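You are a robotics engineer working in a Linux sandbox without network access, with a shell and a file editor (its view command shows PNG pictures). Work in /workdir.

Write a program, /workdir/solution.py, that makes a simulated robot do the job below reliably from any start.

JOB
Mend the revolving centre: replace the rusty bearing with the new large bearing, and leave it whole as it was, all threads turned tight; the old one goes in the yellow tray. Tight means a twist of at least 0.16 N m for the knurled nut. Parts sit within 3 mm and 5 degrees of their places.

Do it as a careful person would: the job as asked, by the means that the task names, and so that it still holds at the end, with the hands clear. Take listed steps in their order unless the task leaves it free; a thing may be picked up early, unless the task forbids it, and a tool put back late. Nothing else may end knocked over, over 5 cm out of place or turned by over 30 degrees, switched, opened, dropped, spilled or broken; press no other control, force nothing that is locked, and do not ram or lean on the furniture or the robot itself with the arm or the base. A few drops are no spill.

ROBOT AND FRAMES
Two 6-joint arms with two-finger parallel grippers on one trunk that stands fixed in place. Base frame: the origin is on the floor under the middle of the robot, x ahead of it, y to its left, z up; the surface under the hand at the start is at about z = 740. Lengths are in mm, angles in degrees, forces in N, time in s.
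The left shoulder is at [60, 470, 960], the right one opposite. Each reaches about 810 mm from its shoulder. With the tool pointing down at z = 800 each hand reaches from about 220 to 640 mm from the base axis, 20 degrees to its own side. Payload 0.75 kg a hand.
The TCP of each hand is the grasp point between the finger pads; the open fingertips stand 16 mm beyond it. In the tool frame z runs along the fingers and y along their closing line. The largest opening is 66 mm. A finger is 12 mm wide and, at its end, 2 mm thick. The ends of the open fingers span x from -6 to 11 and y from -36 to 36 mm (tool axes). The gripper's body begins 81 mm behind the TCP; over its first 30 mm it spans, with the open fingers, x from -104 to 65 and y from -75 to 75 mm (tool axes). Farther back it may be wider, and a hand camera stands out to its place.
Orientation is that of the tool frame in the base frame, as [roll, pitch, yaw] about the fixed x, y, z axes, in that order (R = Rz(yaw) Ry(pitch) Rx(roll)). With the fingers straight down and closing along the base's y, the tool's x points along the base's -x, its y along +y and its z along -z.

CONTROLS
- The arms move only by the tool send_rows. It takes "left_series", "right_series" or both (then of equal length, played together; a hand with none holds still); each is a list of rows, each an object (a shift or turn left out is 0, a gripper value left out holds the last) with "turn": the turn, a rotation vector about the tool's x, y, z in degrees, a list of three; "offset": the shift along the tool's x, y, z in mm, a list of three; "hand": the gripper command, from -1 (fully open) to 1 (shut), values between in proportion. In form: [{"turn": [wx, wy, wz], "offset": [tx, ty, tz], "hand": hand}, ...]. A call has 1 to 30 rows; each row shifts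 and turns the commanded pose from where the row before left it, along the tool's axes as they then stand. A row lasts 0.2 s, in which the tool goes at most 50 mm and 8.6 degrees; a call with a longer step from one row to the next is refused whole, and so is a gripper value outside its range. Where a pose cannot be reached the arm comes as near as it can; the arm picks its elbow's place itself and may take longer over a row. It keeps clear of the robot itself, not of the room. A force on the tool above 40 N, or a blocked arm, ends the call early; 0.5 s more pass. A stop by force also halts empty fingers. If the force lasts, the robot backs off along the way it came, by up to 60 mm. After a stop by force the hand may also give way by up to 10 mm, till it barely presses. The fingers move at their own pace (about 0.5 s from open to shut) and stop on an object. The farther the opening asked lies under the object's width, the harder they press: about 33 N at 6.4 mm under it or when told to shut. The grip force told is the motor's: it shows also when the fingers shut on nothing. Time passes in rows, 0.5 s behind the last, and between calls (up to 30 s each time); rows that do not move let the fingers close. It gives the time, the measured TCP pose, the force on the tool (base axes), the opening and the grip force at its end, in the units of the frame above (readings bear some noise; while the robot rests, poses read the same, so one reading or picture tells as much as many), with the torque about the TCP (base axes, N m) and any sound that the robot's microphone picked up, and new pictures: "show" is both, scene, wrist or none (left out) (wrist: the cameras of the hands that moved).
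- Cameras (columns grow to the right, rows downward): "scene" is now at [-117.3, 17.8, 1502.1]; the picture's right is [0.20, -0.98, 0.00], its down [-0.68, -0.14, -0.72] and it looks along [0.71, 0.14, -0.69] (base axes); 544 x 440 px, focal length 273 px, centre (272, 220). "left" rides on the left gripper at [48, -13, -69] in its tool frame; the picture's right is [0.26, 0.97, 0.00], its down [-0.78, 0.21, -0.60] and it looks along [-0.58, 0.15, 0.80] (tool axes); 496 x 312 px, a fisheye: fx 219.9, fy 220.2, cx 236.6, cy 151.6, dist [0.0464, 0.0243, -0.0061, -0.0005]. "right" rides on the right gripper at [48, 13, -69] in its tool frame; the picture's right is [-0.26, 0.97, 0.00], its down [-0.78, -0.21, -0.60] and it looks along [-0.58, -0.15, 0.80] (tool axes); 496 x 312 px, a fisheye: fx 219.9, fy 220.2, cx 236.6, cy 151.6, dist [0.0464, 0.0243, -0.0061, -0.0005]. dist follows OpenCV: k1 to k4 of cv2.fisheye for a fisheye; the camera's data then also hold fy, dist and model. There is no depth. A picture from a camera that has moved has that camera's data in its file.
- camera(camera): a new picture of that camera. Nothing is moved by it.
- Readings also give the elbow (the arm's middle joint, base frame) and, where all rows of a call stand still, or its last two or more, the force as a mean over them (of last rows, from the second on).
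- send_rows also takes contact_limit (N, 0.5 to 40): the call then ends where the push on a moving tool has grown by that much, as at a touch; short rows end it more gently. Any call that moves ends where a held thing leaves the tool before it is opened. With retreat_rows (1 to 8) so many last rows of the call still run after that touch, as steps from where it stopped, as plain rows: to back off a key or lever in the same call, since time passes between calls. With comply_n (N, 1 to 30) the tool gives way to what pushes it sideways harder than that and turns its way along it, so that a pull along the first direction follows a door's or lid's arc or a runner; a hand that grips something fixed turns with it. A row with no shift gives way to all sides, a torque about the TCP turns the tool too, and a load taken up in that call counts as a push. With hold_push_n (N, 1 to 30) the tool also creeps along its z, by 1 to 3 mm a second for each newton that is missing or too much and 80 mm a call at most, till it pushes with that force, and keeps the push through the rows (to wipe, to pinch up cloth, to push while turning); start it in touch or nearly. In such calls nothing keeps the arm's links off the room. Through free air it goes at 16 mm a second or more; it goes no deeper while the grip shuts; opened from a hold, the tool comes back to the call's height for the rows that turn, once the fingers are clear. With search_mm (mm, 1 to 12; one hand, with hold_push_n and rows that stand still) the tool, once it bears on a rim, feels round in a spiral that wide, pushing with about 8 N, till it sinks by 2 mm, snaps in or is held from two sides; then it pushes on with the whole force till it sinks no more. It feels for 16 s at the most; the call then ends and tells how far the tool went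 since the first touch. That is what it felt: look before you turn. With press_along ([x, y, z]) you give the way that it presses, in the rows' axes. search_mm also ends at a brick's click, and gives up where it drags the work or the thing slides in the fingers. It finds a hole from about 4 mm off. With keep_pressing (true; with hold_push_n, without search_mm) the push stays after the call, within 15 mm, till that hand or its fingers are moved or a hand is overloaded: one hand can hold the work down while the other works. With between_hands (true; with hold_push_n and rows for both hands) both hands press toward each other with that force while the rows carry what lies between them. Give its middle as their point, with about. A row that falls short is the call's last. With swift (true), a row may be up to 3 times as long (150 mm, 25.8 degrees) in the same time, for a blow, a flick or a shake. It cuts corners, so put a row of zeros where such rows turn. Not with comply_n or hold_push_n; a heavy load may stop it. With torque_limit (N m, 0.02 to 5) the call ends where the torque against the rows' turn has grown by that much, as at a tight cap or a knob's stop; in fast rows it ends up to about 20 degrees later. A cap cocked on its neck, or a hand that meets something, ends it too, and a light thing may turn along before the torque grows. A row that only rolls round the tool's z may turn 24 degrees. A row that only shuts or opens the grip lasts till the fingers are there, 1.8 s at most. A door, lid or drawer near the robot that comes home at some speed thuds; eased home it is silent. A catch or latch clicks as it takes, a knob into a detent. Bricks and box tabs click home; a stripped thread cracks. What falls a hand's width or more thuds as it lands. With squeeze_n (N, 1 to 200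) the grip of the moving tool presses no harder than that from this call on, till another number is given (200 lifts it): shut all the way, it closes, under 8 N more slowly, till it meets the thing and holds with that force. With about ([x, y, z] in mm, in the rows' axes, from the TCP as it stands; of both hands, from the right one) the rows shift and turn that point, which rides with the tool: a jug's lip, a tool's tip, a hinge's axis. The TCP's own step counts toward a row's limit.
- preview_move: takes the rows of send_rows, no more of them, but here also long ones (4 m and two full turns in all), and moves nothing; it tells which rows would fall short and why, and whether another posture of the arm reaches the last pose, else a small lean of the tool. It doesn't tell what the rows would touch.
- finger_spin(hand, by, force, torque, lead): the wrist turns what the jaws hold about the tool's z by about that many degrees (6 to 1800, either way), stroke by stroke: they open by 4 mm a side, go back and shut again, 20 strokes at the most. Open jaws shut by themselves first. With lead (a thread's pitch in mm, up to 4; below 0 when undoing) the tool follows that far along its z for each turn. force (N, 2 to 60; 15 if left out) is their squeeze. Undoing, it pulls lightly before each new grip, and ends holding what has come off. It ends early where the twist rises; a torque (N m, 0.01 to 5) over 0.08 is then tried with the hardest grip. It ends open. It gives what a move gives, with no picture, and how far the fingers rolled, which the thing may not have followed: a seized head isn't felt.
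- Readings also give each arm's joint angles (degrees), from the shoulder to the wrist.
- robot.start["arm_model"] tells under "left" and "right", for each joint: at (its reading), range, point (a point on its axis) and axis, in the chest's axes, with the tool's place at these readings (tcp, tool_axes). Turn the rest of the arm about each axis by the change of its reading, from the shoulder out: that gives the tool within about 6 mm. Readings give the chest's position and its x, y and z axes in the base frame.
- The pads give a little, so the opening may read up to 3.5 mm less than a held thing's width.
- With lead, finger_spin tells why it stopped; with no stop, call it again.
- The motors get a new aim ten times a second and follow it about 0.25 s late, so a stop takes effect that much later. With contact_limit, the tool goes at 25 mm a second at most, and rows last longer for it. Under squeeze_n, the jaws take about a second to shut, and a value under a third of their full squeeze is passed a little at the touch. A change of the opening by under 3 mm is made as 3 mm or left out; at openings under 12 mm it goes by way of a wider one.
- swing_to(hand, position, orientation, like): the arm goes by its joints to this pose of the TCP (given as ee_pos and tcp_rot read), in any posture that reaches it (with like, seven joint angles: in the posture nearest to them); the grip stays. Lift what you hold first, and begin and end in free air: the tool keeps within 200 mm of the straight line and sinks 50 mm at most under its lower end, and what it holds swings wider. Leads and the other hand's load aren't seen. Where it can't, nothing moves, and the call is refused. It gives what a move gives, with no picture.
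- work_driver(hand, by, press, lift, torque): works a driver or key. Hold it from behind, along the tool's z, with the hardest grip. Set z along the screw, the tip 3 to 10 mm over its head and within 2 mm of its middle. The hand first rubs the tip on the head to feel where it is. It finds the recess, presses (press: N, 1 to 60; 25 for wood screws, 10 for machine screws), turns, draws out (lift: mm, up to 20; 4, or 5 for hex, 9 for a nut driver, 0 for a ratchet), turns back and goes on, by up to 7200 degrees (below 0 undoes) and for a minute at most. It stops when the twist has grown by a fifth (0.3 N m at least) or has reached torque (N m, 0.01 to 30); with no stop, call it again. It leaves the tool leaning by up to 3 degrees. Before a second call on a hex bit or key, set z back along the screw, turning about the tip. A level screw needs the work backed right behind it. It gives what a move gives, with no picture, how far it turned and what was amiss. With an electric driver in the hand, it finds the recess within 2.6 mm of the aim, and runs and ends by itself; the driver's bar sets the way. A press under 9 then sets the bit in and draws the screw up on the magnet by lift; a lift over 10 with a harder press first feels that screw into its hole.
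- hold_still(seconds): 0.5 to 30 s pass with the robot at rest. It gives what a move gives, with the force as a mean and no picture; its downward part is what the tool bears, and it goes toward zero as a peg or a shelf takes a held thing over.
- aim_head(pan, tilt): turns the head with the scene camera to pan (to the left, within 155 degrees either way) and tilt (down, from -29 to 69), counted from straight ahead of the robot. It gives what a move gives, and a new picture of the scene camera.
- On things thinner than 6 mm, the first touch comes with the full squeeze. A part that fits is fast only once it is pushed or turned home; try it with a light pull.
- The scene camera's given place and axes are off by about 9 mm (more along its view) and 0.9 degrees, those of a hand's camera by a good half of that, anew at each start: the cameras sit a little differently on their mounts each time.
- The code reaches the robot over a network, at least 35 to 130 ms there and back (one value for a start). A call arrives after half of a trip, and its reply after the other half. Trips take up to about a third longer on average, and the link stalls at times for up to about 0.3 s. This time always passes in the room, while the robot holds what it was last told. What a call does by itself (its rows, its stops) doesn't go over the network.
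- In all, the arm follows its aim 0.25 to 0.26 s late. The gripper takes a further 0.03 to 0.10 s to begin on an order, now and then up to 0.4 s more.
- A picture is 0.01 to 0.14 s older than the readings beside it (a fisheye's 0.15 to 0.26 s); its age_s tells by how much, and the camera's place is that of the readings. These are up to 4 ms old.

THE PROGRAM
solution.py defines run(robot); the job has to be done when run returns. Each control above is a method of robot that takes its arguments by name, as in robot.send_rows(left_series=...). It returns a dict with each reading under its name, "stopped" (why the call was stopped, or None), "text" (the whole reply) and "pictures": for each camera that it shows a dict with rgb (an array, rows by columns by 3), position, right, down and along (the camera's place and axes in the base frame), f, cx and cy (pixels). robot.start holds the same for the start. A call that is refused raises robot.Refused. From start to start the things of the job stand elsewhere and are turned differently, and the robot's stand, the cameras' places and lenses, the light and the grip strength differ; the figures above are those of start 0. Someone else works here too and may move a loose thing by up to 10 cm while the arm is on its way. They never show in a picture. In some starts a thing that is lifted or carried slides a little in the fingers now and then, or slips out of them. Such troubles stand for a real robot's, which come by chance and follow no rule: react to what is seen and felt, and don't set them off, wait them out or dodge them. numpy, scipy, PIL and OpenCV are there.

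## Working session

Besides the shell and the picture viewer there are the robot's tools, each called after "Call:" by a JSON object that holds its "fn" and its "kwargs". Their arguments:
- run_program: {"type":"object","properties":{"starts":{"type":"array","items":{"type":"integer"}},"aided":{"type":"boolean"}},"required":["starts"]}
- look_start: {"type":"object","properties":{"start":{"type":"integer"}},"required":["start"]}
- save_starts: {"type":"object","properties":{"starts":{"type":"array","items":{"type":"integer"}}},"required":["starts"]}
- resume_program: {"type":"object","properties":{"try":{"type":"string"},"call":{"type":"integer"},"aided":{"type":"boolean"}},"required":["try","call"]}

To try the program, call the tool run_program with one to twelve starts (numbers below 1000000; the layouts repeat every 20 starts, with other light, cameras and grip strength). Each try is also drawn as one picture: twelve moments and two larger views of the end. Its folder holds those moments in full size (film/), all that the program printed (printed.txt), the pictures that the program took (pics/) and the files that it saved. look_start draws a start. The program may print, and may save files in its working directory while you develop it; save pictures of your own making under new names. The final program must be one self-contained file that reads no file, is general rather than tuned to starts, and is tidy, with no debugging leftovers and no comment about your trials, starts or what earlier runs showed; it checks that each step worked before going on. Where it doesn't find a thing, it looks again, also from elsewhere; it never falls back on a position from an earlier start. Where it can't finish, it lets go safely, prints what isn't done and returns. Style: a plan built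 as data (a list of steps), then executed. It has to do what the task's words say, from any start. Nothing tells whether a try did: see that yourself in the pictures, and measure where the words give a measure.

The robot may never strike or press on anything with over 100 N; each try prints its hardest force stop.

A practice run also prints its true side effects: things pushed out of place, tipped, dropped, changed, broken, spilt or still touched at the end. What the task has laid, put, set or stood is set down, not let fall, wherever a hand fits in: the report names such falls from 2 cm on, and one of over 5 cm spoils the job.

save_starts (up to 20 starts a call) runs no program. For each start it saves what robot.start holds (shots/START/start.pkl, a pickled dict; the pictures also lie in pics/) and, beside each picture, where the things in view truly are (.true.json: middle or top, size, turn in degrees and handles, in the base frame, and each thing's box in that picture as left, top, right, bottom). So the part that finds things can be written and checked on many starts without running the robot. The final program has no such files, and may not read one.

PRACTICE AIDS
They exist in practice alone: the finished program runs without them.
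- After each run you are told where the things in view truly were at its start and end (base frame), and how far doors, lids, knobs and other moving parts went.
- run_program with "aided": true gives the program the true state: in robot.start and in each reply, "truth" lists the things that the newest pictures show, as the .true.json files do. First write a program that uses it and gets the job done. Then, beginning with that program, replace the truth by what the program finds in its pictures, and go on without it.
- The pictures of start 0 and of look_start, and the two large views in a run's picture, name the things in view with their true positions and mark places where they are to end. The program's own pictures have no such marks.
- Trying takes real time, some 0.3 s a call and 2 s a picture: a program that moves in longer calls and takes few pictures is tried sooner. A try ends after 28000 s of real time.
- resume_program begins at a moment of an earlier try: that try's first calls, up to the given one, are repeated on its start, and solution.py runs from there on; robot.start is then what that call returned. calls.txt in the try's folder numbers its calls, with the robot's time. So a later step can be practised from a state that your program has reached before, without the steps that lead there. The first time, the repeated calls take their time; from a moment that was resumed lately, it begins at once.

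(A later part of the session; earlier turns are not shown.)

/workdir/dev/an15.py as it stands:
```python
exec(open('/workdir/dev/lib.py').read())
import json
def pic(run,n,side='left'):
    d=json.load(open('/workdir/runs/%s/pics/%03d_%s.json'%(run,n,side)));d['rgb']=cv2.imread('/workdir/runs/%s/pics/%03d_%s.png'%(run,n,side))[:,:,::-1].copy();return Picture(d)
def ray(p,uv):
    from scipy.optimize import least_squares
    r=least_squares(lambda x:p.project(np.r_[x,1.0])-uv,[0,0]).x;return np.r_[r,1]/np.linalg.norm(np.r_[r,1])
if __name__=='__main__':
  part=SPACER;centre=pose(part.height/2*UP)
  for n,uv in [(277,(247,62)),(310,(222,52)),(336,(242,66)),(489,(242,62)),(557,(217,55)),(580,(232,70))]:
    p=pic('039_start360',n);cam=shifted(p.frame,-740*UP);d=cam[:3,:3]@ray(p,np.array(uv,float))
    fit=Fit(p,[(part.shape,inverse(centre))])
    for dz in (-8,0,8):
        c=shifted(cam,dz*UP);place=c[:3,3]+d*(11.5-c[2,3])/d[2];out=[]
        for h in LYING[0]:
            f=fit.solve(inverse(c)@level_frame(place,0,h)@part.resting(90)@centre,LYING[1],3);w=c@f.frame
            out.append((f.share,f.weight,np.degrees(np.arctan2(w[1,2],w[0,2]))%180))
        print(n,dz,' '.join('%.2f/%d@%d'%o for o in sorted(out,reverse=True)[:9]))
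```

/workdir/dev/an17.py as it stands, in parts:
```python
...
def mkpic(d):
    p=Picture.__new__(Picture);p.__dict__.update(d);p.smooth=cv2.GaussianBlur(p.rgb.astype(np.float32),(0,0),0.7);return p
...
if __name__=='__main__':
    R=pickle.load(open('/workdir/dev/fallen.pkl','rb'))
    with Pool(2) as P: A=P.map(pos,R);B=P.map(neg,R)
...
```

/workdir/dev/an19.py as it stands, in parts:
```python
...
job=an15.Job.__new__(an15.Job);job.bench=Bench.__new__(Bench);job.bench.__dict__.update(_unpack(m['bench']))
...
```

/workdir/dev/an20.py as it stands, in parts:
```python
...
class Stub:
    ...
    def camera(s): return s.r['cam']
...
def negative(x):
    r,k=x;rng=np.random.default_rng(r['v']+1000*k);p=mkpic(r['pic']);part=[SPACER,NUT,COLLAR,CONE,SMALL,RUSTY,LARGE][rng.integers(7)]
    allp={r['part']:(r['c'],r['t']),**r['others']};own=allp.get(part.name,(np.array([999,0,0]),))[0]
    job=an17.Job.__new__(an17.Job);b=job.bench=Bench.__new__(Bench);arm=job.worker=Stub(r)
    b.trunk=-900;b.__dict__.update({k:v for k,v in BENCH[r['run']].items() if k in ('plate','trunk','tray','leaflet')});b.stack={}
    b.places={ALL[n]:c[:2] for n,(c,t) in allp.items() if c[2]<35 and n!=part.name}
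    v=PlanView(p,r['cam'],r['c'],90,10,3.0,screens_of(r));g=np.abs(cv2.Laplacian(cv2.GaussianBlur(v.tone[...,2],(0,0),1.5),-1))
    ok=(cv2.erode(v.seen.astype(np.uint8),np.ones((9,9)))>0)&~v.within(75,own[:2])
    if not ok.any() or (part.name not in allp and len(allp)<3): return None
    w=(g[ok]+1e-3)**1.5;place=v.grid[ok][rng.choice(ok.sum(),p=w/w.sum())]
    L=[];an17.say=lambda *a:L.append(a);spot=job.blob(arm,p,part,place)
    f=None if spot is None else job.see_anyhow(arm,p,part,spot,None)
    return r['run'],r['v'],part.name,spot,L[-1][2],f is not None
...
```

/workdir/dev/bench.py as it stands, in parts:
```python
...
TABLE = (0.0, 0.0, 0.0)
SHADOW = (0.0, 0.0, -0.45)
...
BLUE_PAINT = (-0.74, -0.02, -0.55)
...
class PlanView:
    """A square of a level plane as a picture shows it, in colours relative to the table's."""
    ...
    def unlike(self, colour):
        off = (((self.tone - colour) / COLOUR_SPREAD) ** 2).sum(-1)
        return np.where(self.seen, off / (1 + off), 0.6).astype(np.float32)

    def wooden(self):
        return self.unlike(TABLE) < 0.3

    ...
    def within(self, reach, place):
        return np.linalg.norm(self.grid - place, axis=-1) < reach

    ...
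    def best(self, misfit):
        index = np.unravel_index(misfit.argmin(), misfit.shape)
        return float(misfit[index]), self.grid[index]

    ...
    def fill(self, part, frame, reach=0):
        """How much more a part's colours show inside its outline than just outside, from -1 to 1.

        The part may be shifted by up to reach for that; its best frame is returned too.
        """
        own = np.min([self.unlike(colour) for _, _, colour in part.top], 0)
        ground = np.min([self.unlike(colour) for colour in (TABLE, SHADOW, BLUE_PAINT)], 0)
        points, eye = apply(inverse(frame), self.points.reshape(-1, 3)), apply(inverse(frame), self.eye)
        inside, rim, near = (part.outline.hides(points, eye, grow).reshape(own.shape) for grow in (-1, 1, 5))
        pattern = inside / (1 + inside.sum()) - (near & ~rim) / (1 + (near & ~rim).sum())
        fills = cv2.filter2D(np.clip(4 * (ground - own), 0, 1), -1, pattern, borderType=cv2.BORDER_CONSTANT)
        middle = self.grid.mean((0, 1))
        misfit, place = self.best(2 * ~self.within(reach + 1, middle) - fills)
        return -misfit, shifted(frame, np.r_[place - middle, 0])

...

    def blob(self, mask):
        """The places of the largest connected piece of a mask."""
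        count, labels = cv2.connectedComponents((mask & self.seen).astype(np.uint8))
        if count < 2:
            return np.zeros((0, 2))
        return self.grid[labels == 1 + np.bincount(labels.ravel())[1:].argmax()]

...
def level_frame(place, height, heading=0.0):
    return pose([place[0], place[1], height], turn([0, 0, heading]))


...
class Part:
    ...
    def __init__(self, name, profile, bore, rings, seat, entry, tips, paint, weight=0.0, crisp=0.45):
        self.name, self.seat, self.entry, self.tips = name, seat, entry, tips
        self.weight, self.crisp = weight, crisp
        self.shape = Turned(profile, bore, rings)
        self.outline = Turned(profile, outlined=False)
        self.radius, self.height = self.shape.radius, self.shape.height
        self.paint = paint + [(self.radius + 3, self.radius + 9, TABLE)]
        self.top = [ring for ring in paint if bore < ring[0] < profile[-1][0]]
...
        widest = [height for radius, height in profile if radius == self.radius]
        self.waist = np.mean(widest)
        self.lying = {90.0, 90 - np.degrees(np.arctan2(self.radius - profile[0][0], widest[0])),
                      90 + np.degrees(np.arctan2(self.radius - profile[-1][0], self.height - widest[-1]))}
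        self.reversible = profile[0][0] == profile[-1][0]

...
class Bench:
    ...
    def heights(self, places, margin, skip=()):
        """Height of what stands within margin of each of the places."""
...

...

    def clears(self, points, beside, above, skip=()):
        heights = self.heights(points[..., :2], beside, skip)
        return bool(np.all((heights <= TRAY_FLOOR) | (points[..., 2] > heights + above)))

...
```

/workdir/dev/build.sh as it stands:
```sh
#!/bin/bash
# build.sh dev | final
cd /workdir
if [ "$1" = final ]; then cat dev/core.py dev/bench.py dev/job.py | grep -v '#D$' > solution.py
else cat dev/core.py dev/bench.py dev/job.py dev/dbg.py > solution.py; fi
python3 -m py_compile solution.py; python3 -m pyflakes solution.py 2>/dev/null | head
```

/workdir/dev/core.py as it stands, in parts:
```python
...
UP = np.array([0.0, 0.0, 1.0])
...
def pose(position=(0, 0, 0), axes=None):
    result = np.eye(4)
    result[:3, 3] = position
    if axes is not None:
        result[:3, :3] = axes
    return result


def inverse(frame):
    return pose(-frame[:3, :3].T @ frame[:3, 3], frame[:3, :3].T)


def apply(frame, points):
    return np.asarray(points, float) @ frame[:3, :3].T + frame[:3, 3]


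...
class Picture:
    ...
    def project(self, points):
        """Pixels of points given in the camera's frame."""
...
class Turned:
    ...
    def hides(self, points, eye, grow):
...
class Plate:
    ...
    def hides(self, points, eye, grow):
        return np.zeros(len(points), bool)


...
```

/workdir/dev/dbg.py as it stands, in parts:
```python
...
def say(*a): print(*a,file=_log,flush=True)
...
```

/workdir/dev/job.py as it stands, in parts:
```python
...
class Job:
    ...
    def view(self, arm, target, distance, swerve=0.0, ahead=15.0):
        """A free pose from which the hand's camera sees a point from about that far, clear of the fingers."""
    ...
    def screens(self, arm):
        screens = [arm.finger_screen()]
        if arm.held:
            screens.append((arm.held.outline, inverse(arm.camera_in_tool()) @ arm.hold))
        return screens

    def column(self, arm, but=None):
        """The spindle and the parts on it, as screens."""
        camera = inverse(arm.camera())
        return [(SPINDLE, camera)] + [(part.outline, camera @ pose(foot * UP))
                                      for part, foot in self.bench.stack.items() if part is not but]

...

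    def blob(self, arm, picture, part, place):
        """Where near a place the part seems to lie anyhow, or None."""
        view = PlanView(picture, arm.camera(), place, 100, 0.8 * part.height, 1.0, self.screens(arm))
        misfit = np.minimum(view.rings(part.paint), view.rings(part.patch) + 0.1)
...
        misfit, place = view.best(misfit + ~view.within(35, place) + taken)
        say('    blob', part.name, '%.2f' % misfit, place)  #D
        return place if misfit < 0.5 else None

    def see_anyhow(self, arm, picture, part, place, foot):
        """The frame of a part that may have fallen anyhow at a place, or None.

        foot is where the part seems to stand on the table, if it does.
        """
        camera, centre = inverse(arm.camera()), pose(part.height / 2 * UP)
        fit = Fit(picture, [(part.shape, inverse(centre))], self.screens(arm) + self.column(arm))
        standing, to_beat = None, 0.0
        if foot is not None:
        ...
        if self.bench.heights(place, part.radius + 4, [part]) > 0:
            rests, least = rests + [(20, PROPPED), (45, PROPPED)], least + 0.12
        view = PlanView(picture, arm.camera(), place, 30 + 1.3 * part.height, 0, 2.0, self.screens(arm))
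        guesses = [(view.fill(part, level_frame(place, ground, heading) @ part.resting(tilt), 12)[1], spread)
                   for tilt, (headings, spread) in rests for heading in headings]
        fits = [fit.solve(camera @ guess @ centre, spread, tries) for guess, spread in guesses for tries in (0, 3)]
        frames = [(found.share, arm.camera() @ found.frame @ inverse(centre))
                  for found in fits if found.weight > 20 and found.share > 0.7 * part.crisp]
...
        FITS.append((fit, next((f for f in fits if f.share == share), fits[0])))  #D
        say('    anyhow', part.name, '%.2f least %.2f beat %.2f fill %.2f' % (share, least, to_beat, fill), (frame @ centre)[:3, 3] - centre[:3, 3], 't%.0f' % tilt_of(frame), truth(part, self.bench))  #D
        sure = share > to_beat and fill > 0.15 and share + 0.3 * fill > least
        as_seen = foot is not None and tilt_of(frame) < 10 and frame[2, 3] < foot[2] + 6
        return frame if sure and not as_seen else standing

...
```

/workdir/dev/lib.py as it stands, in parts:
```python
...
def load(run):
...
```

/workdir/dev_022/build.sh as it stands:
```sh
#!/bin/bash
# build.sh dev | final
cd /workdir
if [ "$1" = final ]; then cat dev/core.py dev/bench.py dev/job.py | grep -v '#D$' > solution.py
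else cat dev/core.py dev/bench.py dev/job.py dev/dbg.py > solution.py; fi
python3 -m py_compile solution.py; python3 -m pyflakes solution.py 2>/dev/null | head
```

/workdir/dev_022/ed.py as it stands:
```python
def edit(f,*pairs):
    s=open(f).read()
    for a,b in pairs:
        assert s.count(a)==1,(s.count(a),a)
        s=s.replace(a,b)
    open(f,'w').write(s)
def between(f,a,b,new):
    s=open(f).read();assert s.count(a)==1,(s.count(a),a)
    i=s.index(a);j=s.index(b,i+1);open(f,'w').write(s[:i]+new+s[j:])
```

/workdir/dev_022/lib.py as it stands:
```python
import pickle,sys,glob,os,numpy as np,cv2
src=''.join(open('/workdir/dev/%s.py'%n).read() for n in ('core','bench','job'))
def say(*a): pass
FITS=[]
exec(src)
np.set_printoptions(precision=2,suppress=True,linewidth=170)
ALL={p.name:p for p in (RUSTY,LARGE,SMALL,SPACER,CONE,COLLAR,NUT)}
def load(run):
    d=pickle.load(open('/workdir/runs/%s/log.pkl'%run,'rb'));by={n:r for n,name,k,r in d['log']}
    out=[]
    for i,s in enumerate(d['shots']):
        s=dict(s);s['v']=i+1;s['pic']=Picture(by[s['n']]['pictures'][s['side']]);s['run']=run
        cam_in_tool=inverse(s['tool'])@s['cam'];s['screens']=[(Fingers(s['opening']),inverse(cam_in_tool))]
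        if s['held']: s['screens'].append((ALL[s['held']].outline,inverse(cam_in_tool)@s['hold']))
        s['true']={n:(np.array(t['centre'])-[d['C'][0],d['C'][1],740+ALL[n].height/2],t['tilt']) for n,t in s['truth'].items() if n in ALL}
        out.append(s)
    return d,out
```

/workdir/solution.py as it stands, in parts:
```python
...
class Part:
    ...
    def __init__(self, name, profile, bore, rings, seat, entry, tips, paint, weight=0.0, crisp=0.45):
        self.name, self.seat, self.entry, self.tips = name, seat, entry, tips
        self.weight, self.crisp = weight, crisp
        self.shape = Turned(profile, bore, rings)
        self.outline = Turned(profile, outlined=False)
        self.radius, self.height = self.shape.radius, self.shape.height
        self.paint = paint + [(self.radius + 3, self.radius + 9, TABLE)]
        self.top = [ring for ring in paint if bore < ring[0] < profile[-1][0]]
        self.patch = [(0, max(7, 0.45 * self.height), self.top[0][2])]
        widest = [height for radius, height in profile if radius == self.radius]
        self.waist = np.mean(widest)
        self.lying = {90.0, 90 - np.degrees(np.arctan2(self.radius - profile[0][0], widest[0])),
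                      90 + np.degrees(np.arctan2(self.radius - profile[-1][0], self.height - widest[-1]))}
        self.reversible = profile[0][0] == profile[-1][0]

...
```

```bash
cd /workdir; export OMP_NUM_THREADS=1 OPENBLAS_NUM_THREADS=1; echo NEW; timeout 300 python3 dev/an20.py neg; echo OLD; timeout 260 python3 dev/an20.py neg /tmp/old_job_class.py | tail -1
```

```text
NEW
OLDmultiprocessing.pool.RemoteTraceback: 
"""
Traceback (most recent call last):
  File "/workdir/dev/an20.py", line 41, in negative
    L=[];an17.say=lambda *a:L.append(a);spot=job.blob(arm,p,part,place)
                                             ~~~~~~~~^^^^^^^^^^^^^^^^^^
  File "<string>", line 1271, in blob
  File "<string>", line 1042, in heights
AttributeError: 'Bench' object has no attribute 'trunk'
"""

The above exception was the direct cause of the following exception:

Traceback (most recent call last):
  File "/workdir/dev/an20.py", line 48, in <module>
    with Pool(2) as P: A=[a for a in P.map(negative,[(r,k) for r in R for k in (0,)],4) if a]
                                     ~~~~~^^^^^^^^^^^^^^^^^^^^^^^^^^^^^^^^^^^^^^^^^^^^^
AttributeError: 'Bench' object has no attribute 'trunk'
multiprocessing.pool.RemoteTraceback: 
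"""
Traceback (most recent call last):
  File "/workdir/dev/an20.py", line 41, in negative
    L=[];an17.say=lambda *a:L.append(a);spot=job.blob(arm,p,part,place)
                                             ~~~~~~~~^^^^^^^^^^^^^^^^^^
  File "<string>", line 150, in blob
  File "<string>", line 1042, in heights
AttributeError: 'Bench' object has no attribute 'trunk'
"""

The above exception was the direct cause of the following exception:

Traceback (most recent call last):
  File "/workdir/dev/an20.py", line 48, in <module>
    with Pool(2) as P: A=[a for a in P.map(negative,[(r,k) for r in R for k in (0,)],4) if a]
                                     ~~~~~^^^^^^^^^^^^^^^^^^^^^^^^^^^^^^^^^^^^^^^^^^^^^
AttributeError: 'Bench' object has no attribute 'trunk'
```

```bash
cd /workdir; python3 - <<'E'
import sys;sys.path.insert(0,'/workdir/dev')
from ed import *
edit('dev/job.py',
('''        taken = [view.within(other.radius, spot) for other, spot in self.bench.places.items() if other is not part]
        taken = np.any([self.bench.heights(view.grid, 0, [part]) > 15, *taken], 0)
''','''        alike = [view.within(other.radius, spot) for other, spot in self.bench.places.items()
                 if other is not part and other.colour == part.colour]
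        taken = np.any([self.bench.heights(view.grid, 0, [part]) > 15, *alike], 0)
'''),
('''        share, fill, frame = max(((share, view.fill(part, frame)[0], frame) for share, frame in frames),
                                 key=lambda rated: rated[0] + 0.6 * rated[1], default=(0, 0, pose()))
''','''        rated = [(share, view.fill(part, frame)[0], frame)
                 for share, frame in frames if not self.bench.overlaps(part, frame)]
        share, fill, frame = max(rated, key=lambda each: each[0] + 0.6 * each[1], default=(0, 0, pose()))
'''))
edit('dev/bench.py',
('''        self.patch = [(0, max(7, 0.45 * self.height), self.top[0][2])]
''','''        self.colour = self.top[0][2]
        self.patch = [(0, max(7, 0.45 * self.height), self.colour)]
'''),
('''    def clears(self, points''','''    def overlaps(self, part, frame):
        """Whether the part, at that frame, would be where another one stands."""
        centre = apply(frame, part.height / 2 * UP)
        return any(np.linalg.norm(centre - np.r_[place, other.height / 2]) < 0.4 * (part.height + other.height)
                   for other, place in self.places.items() if other is not part)

    def clears(self, points'''))
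edit('dev/an20.py',("    b.__dict__.update({k:v for k,v in BENCH","    b.trunk=-900;b.__dict__.update({k:v for k,v in BENCH"))
E
export OMP_NUM_THREADS=1 OPENBLAS_NUM_THREADS=1; timeout 560 python3 dev/an20.py /tmp/new.pkl
```

```text
023_start86 45 brass spacer 45 0.51 least 0.57 beat 0.00 fill 0.00 None
023_start86 47 brass spacer 45 0.45 least 0.57 beat 0.00 fill 0.00 None
023_start86 70 brass spacer 45 0.46 least 0.57 beat 0.00 fill -0.00 None
023_start86 72 brass spacer 45 0.00 least 0.57 beat 0.00 fill 0.00 None
023_start86 95 brass spacer 45 0.58 least 0.57 beat 0.00 fill -0.00 None
023_start86 97 brass spacer 45 0.40 least 0.57 beat 0.00 fill 0.00 None
023_start91 19 knurled nut 90 0.52 least 0.69 beat 0.00 fill 0.89 ('t35', array([-1.,  2.,  1.]))
026_start109 46 knurled nut 90 0.50 None
027_start112 57 cone head 90 0.47 least 0.42 beat 0.00 fill 0.48 ('t88', array([ 7.,  8., -0.]))
028_start128 141 cone head 120 0.34 least 0.42 beat 0.00 fill 0.35 ('t89', array([-7.,  1.,  3.]))
033_start151 26 small bearing 90 0.34 least 0.57 beat 0.00 fill 0.26 None
good 192 of 203 cpu [2.46 4.38]
```

```bash
cd /workdir; export OMP_NUM_THREADS=1 OPENBLAS_NUM_THREADS=1; echo NEW; timeout 300 python3 dev/an20.py neg 2>&1 | tail -20; echo OLD; timeout 260 python3 dev/an20.py neg /tmp/old_job_class.py 2>&1 | tail -1
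```

```text
NEW
026_start109 70 small bearing [  83. -152.] 0.67 least 0.69 beat 0.00 fill 0.29
027_start100 41 small bearing [-43.  35.] 0.87 least 0.69 beat 0.00 fill 0.18
027_start104 72 large bearing [-38. 111.] 0.67 least 0.69 beat 0.00 fill 0.29
027_start104 75 small bearing [-41. 144.] 0.66 least 0.69 beat 0.00 fill 0.48
028_start120 63 cone head [68. 80.] 0.57 least 0.54 beat 0.00 fill 0.19
028_start128 80 large bearing [-42. 243.] 0.79 least 0.69 beat 0.00 fill 0.29
tested 203 blob passed 154 false 6
OLD
tested 203 blob passed 154 false 17
```

```bash
cd /workdir; sed -i 's/sure = share > to_beat and fill > 0.15 and/sure = share > to_beat and fill > 0.7 * part.crisp and/' dev/job.py; python3 - <<'E'
import sys;sys.path.insert(0,'/workdir/dev')
from an17 import *
R=pickle.load(open('/workdir/dev/fallen.pkl','rb'));T=[]
for r in R:
    if (r['run'],r['v']) in (('023_start86',45),('023_start86',72),('023_start91',19),('026_start109',46),('033_start151',26),('028_start128',141)):
        p=mkpic(r['pic']);x,y=p.project(apply(inverse(r['cam']),r['c'])).astype(int)
        im=cv2.copyMakeBorder(p.rgb[:,:,::-1],60,60,60,60,cv2.BORDER_CONSTANT)[y:y+120,x:x+120];im=cv2.resize(im,None,fx=2,fy=2,interpolation=cv2.INTER_CUBIC);cv2.putText(im,r['run'][9:]+' %d'%r['v'],(4,16),0,.5,(255,255,255),1);T.append(im)
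        print(r['run'],r['v'],r['c'],{k:v[0][:2] for k,v in r['others'].items() if np.linalg.norm(v[0][:2]-r['c'][:2])<45})
cv2.imwrite('/workdir/pics/z.png',np.hstack(T))
E
```

```text
023_start86 45 [-93. 183.  13.] {'knurled nut': array([-75., 165.])}
023_start86 72 [-93. 183.  13.] {'knurled nut': array([-75., 165.])}
023_start91 19 [-56.  52.  14.] {}
026_start109 46 [ -20. -102.   14.] {}
028_start128 141 [-25. 204.  24.] {}
033_start151 26 [ 62. -80.  16.] {}
```

View /workdir/pics/z.png

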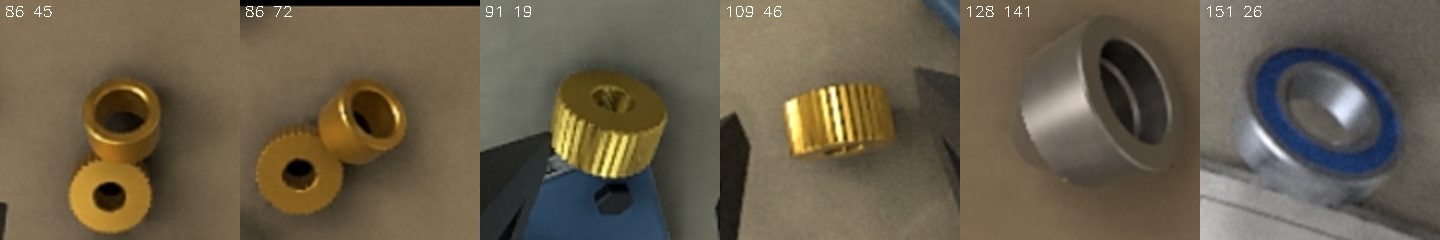

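```bash
cd /workdir; cp dev/job.py /tmp/job_mid.py; cp dev/bench.py /tmp/bench_mid.py; python3 - <<'E'
import sys;sys.path.insert(0,'/workdir/dev')
from ed import *
edit('dev/bench.py',
('''        own = np.min([self.unlike(colour) for _, _, colour in part.top], 0)
        ground = np.min([self.unlike(colour) for colour in (TABLE, SHADOW, BLUE_PAINT)], 0)
''',''),
('''        inside, rim, near = (part.outline.hides(points, eye, grow).reshape(own.shape) for grow in (-1, 1, 5))
''','''        inside, rim, near = (part.outline.hides(points, eye, grow).reshape(self.seen.shape) for grow in (-1, 1, 5))
'''),
('cv2.filter2D(np.clip(4 * (ground - own), 0, 1), -1, pattern','cv2.filter2D(self.like(part), -1, pattern'),
('''    def wooden(self):
''','''    def like(self, part):
        """How surely each cell shows one of a part's colours rather than the ground's, from 0 to 1."""
        own = np.min([self.unlike(colour) for _, _, colour in part.top], 0)
        ground = np.min([self.unlike(colour) for colour in (TABLE, SHADOW, BLUE_PAINT)], 0)
        return np.clip(4 * (ground - own), 0, 1)

    def wooden(self):
'''),
('''        self.colour = self.top[0][2]
        self.patch = [(0, max(7, 0.45 * self.height), self.colour)]
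''','''        self.colour = self.top[0][2]
'''))
between('dev/job.py','    def blob(self','    def see_anyhow(','''    def blob(self, arm, picture, part, place):
        """Where near a place the part's colours show, or None."""
        alike = [(other.outline, inverse(arm.camera()) @ level_frame(spot, 0))
                 for other, spot in self.bench.places.items() if other is not part and other.colour == part.colour]
        view = PlanView(picture, arm.camera(), place, 100, part.radius / 2 + part.height / 4, 2.0,
                        self.screens(arm) + self.column(arm) + alike)
        free = self.bench.heights(view.grid, 0, [part]) <= 15
        like = cv2.GaussianBlur(view.like(part) * free, (0, 0), 0.6 * part.radius / view.cell)
        misfit, place = view.best(1 - like * view.within(35, place))
        say('    blob', part.name, '%.2f' % misfit, place)  #D
        return place if 1 - misfit > 0.4 * part.crisp else None

''')
E
grep -n 'patch\b' dev/*.py | grep -v '^dev/an\|final\|_v1' | head; export OMP_NUM_THREADS=1 OPENBLAS_NUM_THREADS=1; timeout 560 python3 dev/an20.py /tmp/new.pkl
```

```text
026_start109 117 small bearing 90 0.42 least 0.57 beat 0.00 fill 0.47 None
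033_start151 25 small bearing 90 0.52 least 0.57 beat 0.00 fill 0.31 None
033_start151 26 small bearing 90 0.32 least 0.57 beat 0.00 fill 0.07 None
good 200 of 203 cpu [2.81 3.75]
```

```bash
cd /workdir; export OMP_NUM_THREADS=1 OPENBLAS_NUM_THREADS=1; timeout 300 python3 dev/an20.py neg 2>&1 | tail -20; python3 dev/an19.py | sed 's/dz ...//' | awk '{printf "%s %s %s; ", $1,$(NF-1),$NF}'
```

```text
027_start104 34 brass spacer [-100.   83.] 0.52 least 0.69 beat 0.00 fill 0.91
028_start120 63 cone head [ 81. 133.] 0.46 least 0.54 beat 0.00 fill 0.39
tested 203 blob passed 22 false 2
272 heading 103; 277 heading 98; 305 heading 127; 310 heading 126; 333 heading 137; 336 heading 139; 486 heading 138; 489 heading 140; 552 heading 125; 557 heading 125; 580 heading 125; 589 heading 124; 647 647 None; 666 666 None; 685 685 None; 
```

```bash
cd /workdir; export OMP_NUM_THREADS=1 OPENBLAS_NUM_THREADS=1; sed -n '/    def blob(self/,/    def inspect(/p' dev/job.py | grep -v '#D$'; cp dev/plan_knock.txt dev/plan.txt; bash dev/build.sh dev; timeout 400 python3 dev/mock.py 20 25 29 31 36 2>&1 | tail -6 | cut -c1-200
```

```text
    def blob(self, arm, picture, part, place):
        """Where near a place the part's colours show, or None."""
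        alike = [(other.outline, inverse(arm.camera()) @ level_frame(spot, 0))
                 for other, spot in self.bench.places.items() if other is not part and other.colour == part.colour]
        view = PlanView(picture, arm.camera(), place, 100, part.radius / 2 + part.height / 4, 2.0,
                        self.screens(arm) + self.column(arm) + alike)
        free = self.bench.heights(view.grid, 0, [part]) <= 15
        like = cv2.GaussianBlur(view.like(part) * free, (0, 0), 0.6 * part.radius / view.cell)
        misfit, place = view.best(1 - like * view.within(35, place))
        return place if 1 - misfit > 0.4 * part.crisp else None

    def see_anyhow(self, arm, picture, part, place, foot):
        """The frame of a part that may have fallen anyhow at a place, or None.

        foot is where the part seems to stand on the table, if it does.
        """
        camera, centre = inverse(arm.camera()), pose(part.height / 2 * UP)
        fit = Fit(picture, [(part.shape, inverse(centre))], self.screens(arm) + self.column(arm))
        standing, to_beat = None, 0.0
        if foot is not None:
            standing = pose(foot)
            to_beat = fit.refine(camera @ standing @ centre, 0.01 * np.eye(6), np.zeros(6), [2])[3] + 0.07
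        if to_beat > 0.8:
            return standing
        ground, least = self.bench.heights(place, 0, [part]), part.crisp + 0.12
        rests = [(0, ON_END)] + [(180, ON_END)] * (not part.reversible) + [(tilt, LYING) for tilt in part.lying]
        if self.bench.heights(place, part.radius + 4, [part]) > 0:
            rests, least = rests + [(20, PROPPED), (45, PROPPED)], least + 0.12
        view = PlanView(picture, arm.camera(), place, 30 + 1.3 * part.height, 0, 2.0, self.screens(arm))
        guesses = [(view.fill(part, level_frame(place, ground, heading) @ part.resting(tilt), 12)[1], spread)
                   for tilt, (headings, spread) in rests for heading in headings]
        fits = [fit.solve(camera @ guess @ centre, spread, tries) for guess, spread in guesses for tries in (0, 3)]
        frames = [(found.share, arm.camera() @ found.frame @ inverse(centre))
                  for found in fits if found.weight > 20 and found.share > 0.7 * part.crisp]
        rated = [(share, view.fill(part, frame)[0], frame)
                 for share, frame in frames if not self.bench.overlaps(part, frame)]
        share, fill, frame = max(rated, key=lambda each: each[0] + 0.6 * each[1], default=(0, 0, pose()))
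        sure = share > to_beat and fill > 0.7 * part.crisp and share + 0.3 * fill > least
        as_seen = foot is not None and tilt_of(frame) < 10 and frame[2, 3] < foot[2] + 6
        return frame if sure and not as_seen else standing

    def see_again(self, arm, part, frame):
        """The part's frame as it is measured from just over it."""
        picture, camera = self.look(arm), inverse(arm.camera())
        fit = Fit(picture, [(part.shape, pose())], self.screens(arm) + self.column(arm))
        spread = spread_of(2, 2, 0.4 + tilt_of(frame) / 5 + (180 - tilt_of(arm.where)) / 20, 1, 1, 0.01)
        found = fit.solve(camera @ frame, np.minimum(spread, 9), 3)
        if found.share < 0.8 * part.crisp:
            self.scan(arm, picture)
            raise Trouble(f"the {part.name} is no longer where it was")
        return pose((arm.camera() @ found.frame)[:3, 3], frame[:3, :3])

    def inspect(self, arm, part, place, fallen):
20 t695 cpu9 elbow24 j5 37 knu>l[-112   64] fla>l[-64 112] PICK fla l lean50 j45 [-71.  52.] fla>l[-64 112] PICK fla l lean140 j45 [-62.  61.] fla>l[-64 112] PICK fla l lean140 j45 [-61.  45.] fla>l[-
25 t705 cpu8 elbow37 j5 35 knu>l[-100   90] fla>l[-36 122] PICK fla l lean50 j45 [-67.  56.] fla>l[-36 122] PICK fla l lean140 j45 [-71.  53.] fla>l[-36 122] PICK fla l lean140 j45 [25. 94.] fla>l[-36
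29 t742 cpu9 elbow24 j5 37 knu>r[-106  -96] fla>r[ -42 -128] PICK fla r lean50 j45 [67. 55.] fla>r[ -42 -128] PICK fla r lean140 j45 [-71.  53.] fla>r[ -42 -128] PICK fla r lean140 j45 [ 19. 104.] fla
31 t708 cpu8 elbow25 j5 31 knu>l[-106   86] fla>l[-42 118] PICK fla l lean50 j45 [-67.  56.] fla>l[-42 118] PICK fla l lean140 j45 [-58.  64.] fla>l[-42 118] PICK fla l lean140 j45 [-68.  40.] fla>l[-
36 t711 cpu9 elbow38 j5 39 knu>l[-130  110] fla>l[-66 126] PICK fla l lean50 j45 [-66.  57.] fla>l[-66 126] PICK fla l lean140 j45 [67. 56.] fla>l[-66 126] PICK fla l lean140 j45 [ 11. 106.] fla>l[-66
```

Call:
{"fn": "run_program", "kwargs": {"starts": [260,262,264,267,269,272,275,276], "aided": true}}

```text
start 260: the program ran to its end; ended at 1092 s after 546 calls; force stops 0; side effects: none; picture: runs/041_start260/film.png
truly, at the start (base frame, mm): large bearing middle [541.0, 14.0, 745.0], turned 93.0 degrees; cone head middle [530.0, 140.0, 829.0], turned -90.0 degrees; flanged collar middle [530.0, 140.0, 852.0], turned -90.0 degrees; knurled nut middle [530.0, 140.0, 871.0], turned -90.0 degrees; scrap tray top [451.0, -113.0, 744.0], turned -55.0 degrees; yellow tray middle [451.0, -113.0, 752.0], turned -55.0 degrees
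truly, at the end (base frame, mm): large bearing middle [541.0, 14.0, 745.0], turned 93.0 degrees; brass spacer middle [335.0, 215.0, 747.0], turned 116.0 degrees; small bearing middle [384.0, 264.0, 744.0], turned 107.0 degrees; cone head middle [479.0, 279.0, 764.0], turned 173.0 degrees; flanged collar middle [385.0, 167.0, 751.0], turned 21.0 degrees; knurled nut middle [430.0, 213.0, 747.0], turned 96.0 degrees; rusty bearing middle [530.0, 140.0, 813.0], turned -90.0 degrees; scrap tray top [451.0, -113.0, 744.0], turned -55.0 degrees

start 262: the program ran to its end; ended at 1190 s after 623 calls; force stops 0; side effects: none; picture: runs/041_start262/film.png
truly, at the start (base frame, mm): large bearing middle [568.0, 30.0, 745.0], turned -21.0 degrees; cone head middle [480.0, 90.0, 829.0], turned -90.0 degrees; knurled nut middle [480.0, 90.0, 871.0], turned -90.0 degrees; scrap tray top [342.0, 26.0, 744.0], turned -27.0 degrees; yellow tray middle [342.0, 26.0, 752.0], turned -27.0 degrees
truly, at the end (base frame, mm): 
knock: the arm was stopped: a row fell short
knock: the arm was stopped: a row fell short
stand: the flanged collar is no longer where it was

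start 264: the program ran to its end; ended at 1032 s after 531 calls; force stops 0; side effects: none; picture: runs/041_start264/film.png
truly, at the start (base frame, mm): large bearing middle [364.0, 157.0, 745.0], turned -43.0 degrees; cone head middle [430.0, 140.0, 829.0], turned -90.0 degrees; flanged collar middle [430.0, 140.0, 852.0], turned -90.0 degrees; knurled nut middle [430.0, 140.0, 871.0], turned -90.0 degrees; scrap tray top [374.0, -47.0, 744.0], turned -109.0 degrees; yellow tray middle [374.0, -47.0, 752.0], turned -109.0 degrees; leaflet middle [741.0, 22.0, 873.0], turned -101.0 degrees
truly, at the end (base frame, mm): large bearing middle [364.0, 157.0, 745.0], turned -43.0 degrees; brass spacer middle [340.0, 298.0, 747.0], turned 134.0 degrees; small bearing middle [291.0, 186.0, 744.0], turned 73.0 degrees; cone head middle [421.0, 281.0, 764.0], turned 143.0 degrees; flanged collar middle [283.0, 95.0, 751.0], turned 143.0 degrees; knurled nut middle [339.0, 233.0, 747.0], turned 30.0 degrees; rusty bearing middle [430.0, 140.0, 813.0], turned -90.0 degrees; scrap tray top [374.0, -47.0, 744.0], turned -109.0 degrees

start 267: the program ran to its end; ended at 1025 s after 532 calls; force stops 0; side effects: none; picture: runs/041_start267/film.png
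truly, at the start (base frame, mm): large bearing middle [392.0, 117.0, 745.0], turned -49.0 degrees; cone head middle [480.0, 90.0, 829.0], turned -90.0 degrees; knurled nut middle [480.0, 90.0, 871.0], turned -90.0 degrees; scrap tray top [367.0, -184.0, 744.0], turned -119.0 degrees; yellow tray middle [367.0, -184.0, 752.0], turned -119.0 degrees
truly, at the end (base frame, mm): large bearing middle [392.0, 117.0, 745.0], turned -49.0 degrees; brass spacer middle [321.0, 93.0, 747.0], turned -81.0 degrees; small bearing middle [339.0, 241.0, 744.0], turned 85.0 degrees; cone head middle [469.0, 224.0, 764.0], turned 146.0 degrees; flanged collar middle [324.0, 162.0, 751.0], turned 167.0 degrees; knurled nut middle [388.0, 194.0, 747.0], turned -120.0 degrees; rusty bearing middle [480.0, 90.0, 813.0], turned -90.0 degrees; scrap tray top [367.0, -184.0, 744.0], turned -119.0 degrees; yellow tray middle [367.0, -184.0, 752.0], turned -119.0 degrees

start 269: the program ran to its end; ended at 1267 s after 614 calls; force stops 0; side effects: none; picture: runs/041_start269/film.png
truly, at the start (base frame, mm): large bearing middle [354.0, -43.0, 745.0], turned -97.0 degrees; cone head middle [430.0, -10.0, 829.0], turned -90.0 degrees; flanged collar middle [430.0, -10.0, 852.0], turned -90.0 degrees; knurled nut middle [430.0, -10.0, 871.0], turned -90.0 degrees; scrap tray top [341.0, -328.0, 744.0], turned -106.0 degrees; yellow tray middle [341.0, -328.0, 752.0], turned -106.0 degrees
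truly, at the end (base frame, mm): 
stand: the knurled nut has left the fingers

start 272: the program ran to its end; ended at 1083 s after 580 calls; force stops 0; side effects: none; picture: runs/041_start272/film.png
truly, at the start (base frame, mm): large bearing middle [552.0, 65.0, 745.0], turned -41.0 degrees; cone head middle [530.0, 190.0, 829.0], turned -90.0 degrees; flanged collar middle [530.0, 190.0, 852.0], turned -90.0 degrees; knurled nut middle [530.0, 190.0, 871.0], turned -90.0 degrees; scrap tray top [426.0, 53.0, 744.0], turned 6.0 degrees; yellow tray middle [426.0, 53.0, 752.0], turned 6.0 degrees
truly, at the end (base frame, mm): large bearing middle [552.0, 65.0, 745.0], turned -41.0 degrees; brass spacer middle [530.0, 190.0, 825.0], turned -90.0 degrees; small bearing middle [530.0, 191.0, 861.0], turned -81.0 degrees; cone head middle [489.0, 320.0, 764.0], turned 142.0 degrees; flanged collar middle [393.0, 203.0, 751.0], turned 165.0 degrees; knurled nut middle [427.0, 269.0, 747.0], turned -104.0 degrees; rusty bearing middle [530.0, 190.0, 813.0], turned -90.0 degrees; scrap tray top [426.0, 53.0, 744.0], turned 6.0 degrees
stand: the flanged collar has left the fingers
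recover: the fingers missed the flanged collar
stand: the fingers missed the flanged collar
stand: the flanged collar has left the fingers
remove: the small bearing has left the fingers
remove: the fingers missed the small bearing
remove: the fingers missed the small bearing
remove: the fingers missed the small bearing
remove: the fingers missed the small bearing
remove: the fingers missed the small bearing
remove: the fingers missed the small bearing
remove: the fingers missed the small bearing
not done: take off the small bearing; take off the brass spacer; knock; stand; knock; stand

start 275: the program ran to its end; ended at 1130 s after 588 calls; force stops 0; side effects: none; picture: runs/041_start275/film.png
truly, at the start (base frame, mm): large bearing middle [328.0, 136.0, 745.0], turned -54.0 degrees; cone head middle [430.0, 190.0, 829.0], turned -90.0 degrees; flanged collar middle [430.0, 190.0, 852.0], turned -90.0 degrees; knurled nut middle [430.0, 190.0, 871.0], turned -90.0 degrees; scrap tray top [379.0, -13.0, 744.0], turned -104.0 degrees; yellow tray middle [379.0, -13.0, 752.0], turned -104.0 degrees; leaflet middle [721.0, 230.0, 873.0], turned -96.0 degrees
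truly, at the end (base frame, mm): 
knock: the flanged collar is no longer where it was
knock: the arm was stopped: stopped in row 5 (left hand): the arm was blocked (hand on something outside); the commanded pose is now the measured one

start 276: the program ran to its end; ended at 1276 s after 686 calls; force stops 0; side effects: none; picture: runs/041_start276/film.png
truly, at the start (base frame, mm): large bearing middle [425.0, 185.0, 745.0], turned 48.0 degrees; cone head middle [530.0, 140.0, 829.0], turned -90.0 degrees; flanged collar middle [530.0, 140.0, 852.0], turned -90.0 degrees; knurled nut middle [530.0, 140.0, 871.0], turned -90.0 degrees; scrap tray top [628.0, -110.0, 744.0], turned -99.0 degrees; yellow tray middle [628.0, -110.0, 752.0], turned -99.0 degrees
truly, at the end (base frame, mm): large bearing middle [425.0, 185.0, 745.0], turned 48.0 degrees; brass spacer middle [514.0, 270.0, 747.0], turned -17.0 degrees; small bearing middle [402.0, 301.0, 744.0], turned 139.0 degrees; cone head middle [355.0, 140.0, 764.0], turned -112.0 degrees; flanged collar middle [373.0, 240.0, 751.0], turned 67.0 degrees; knurled nut middle [452.0, 252.0, 747.0], turned 131.0 degrees; rusty bearing middle [530.0, 140.0, 813.0], turned -90.0 degrees; scrap tray top [628.0, -110.0, 744.0], turned -99.0 degrees
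knock: the flanged collar has left the fingers
stand: the knurled nut has left the fingers
remove: the brass spacer has left the fingers
knock: the small bearing is no longer where it was
```

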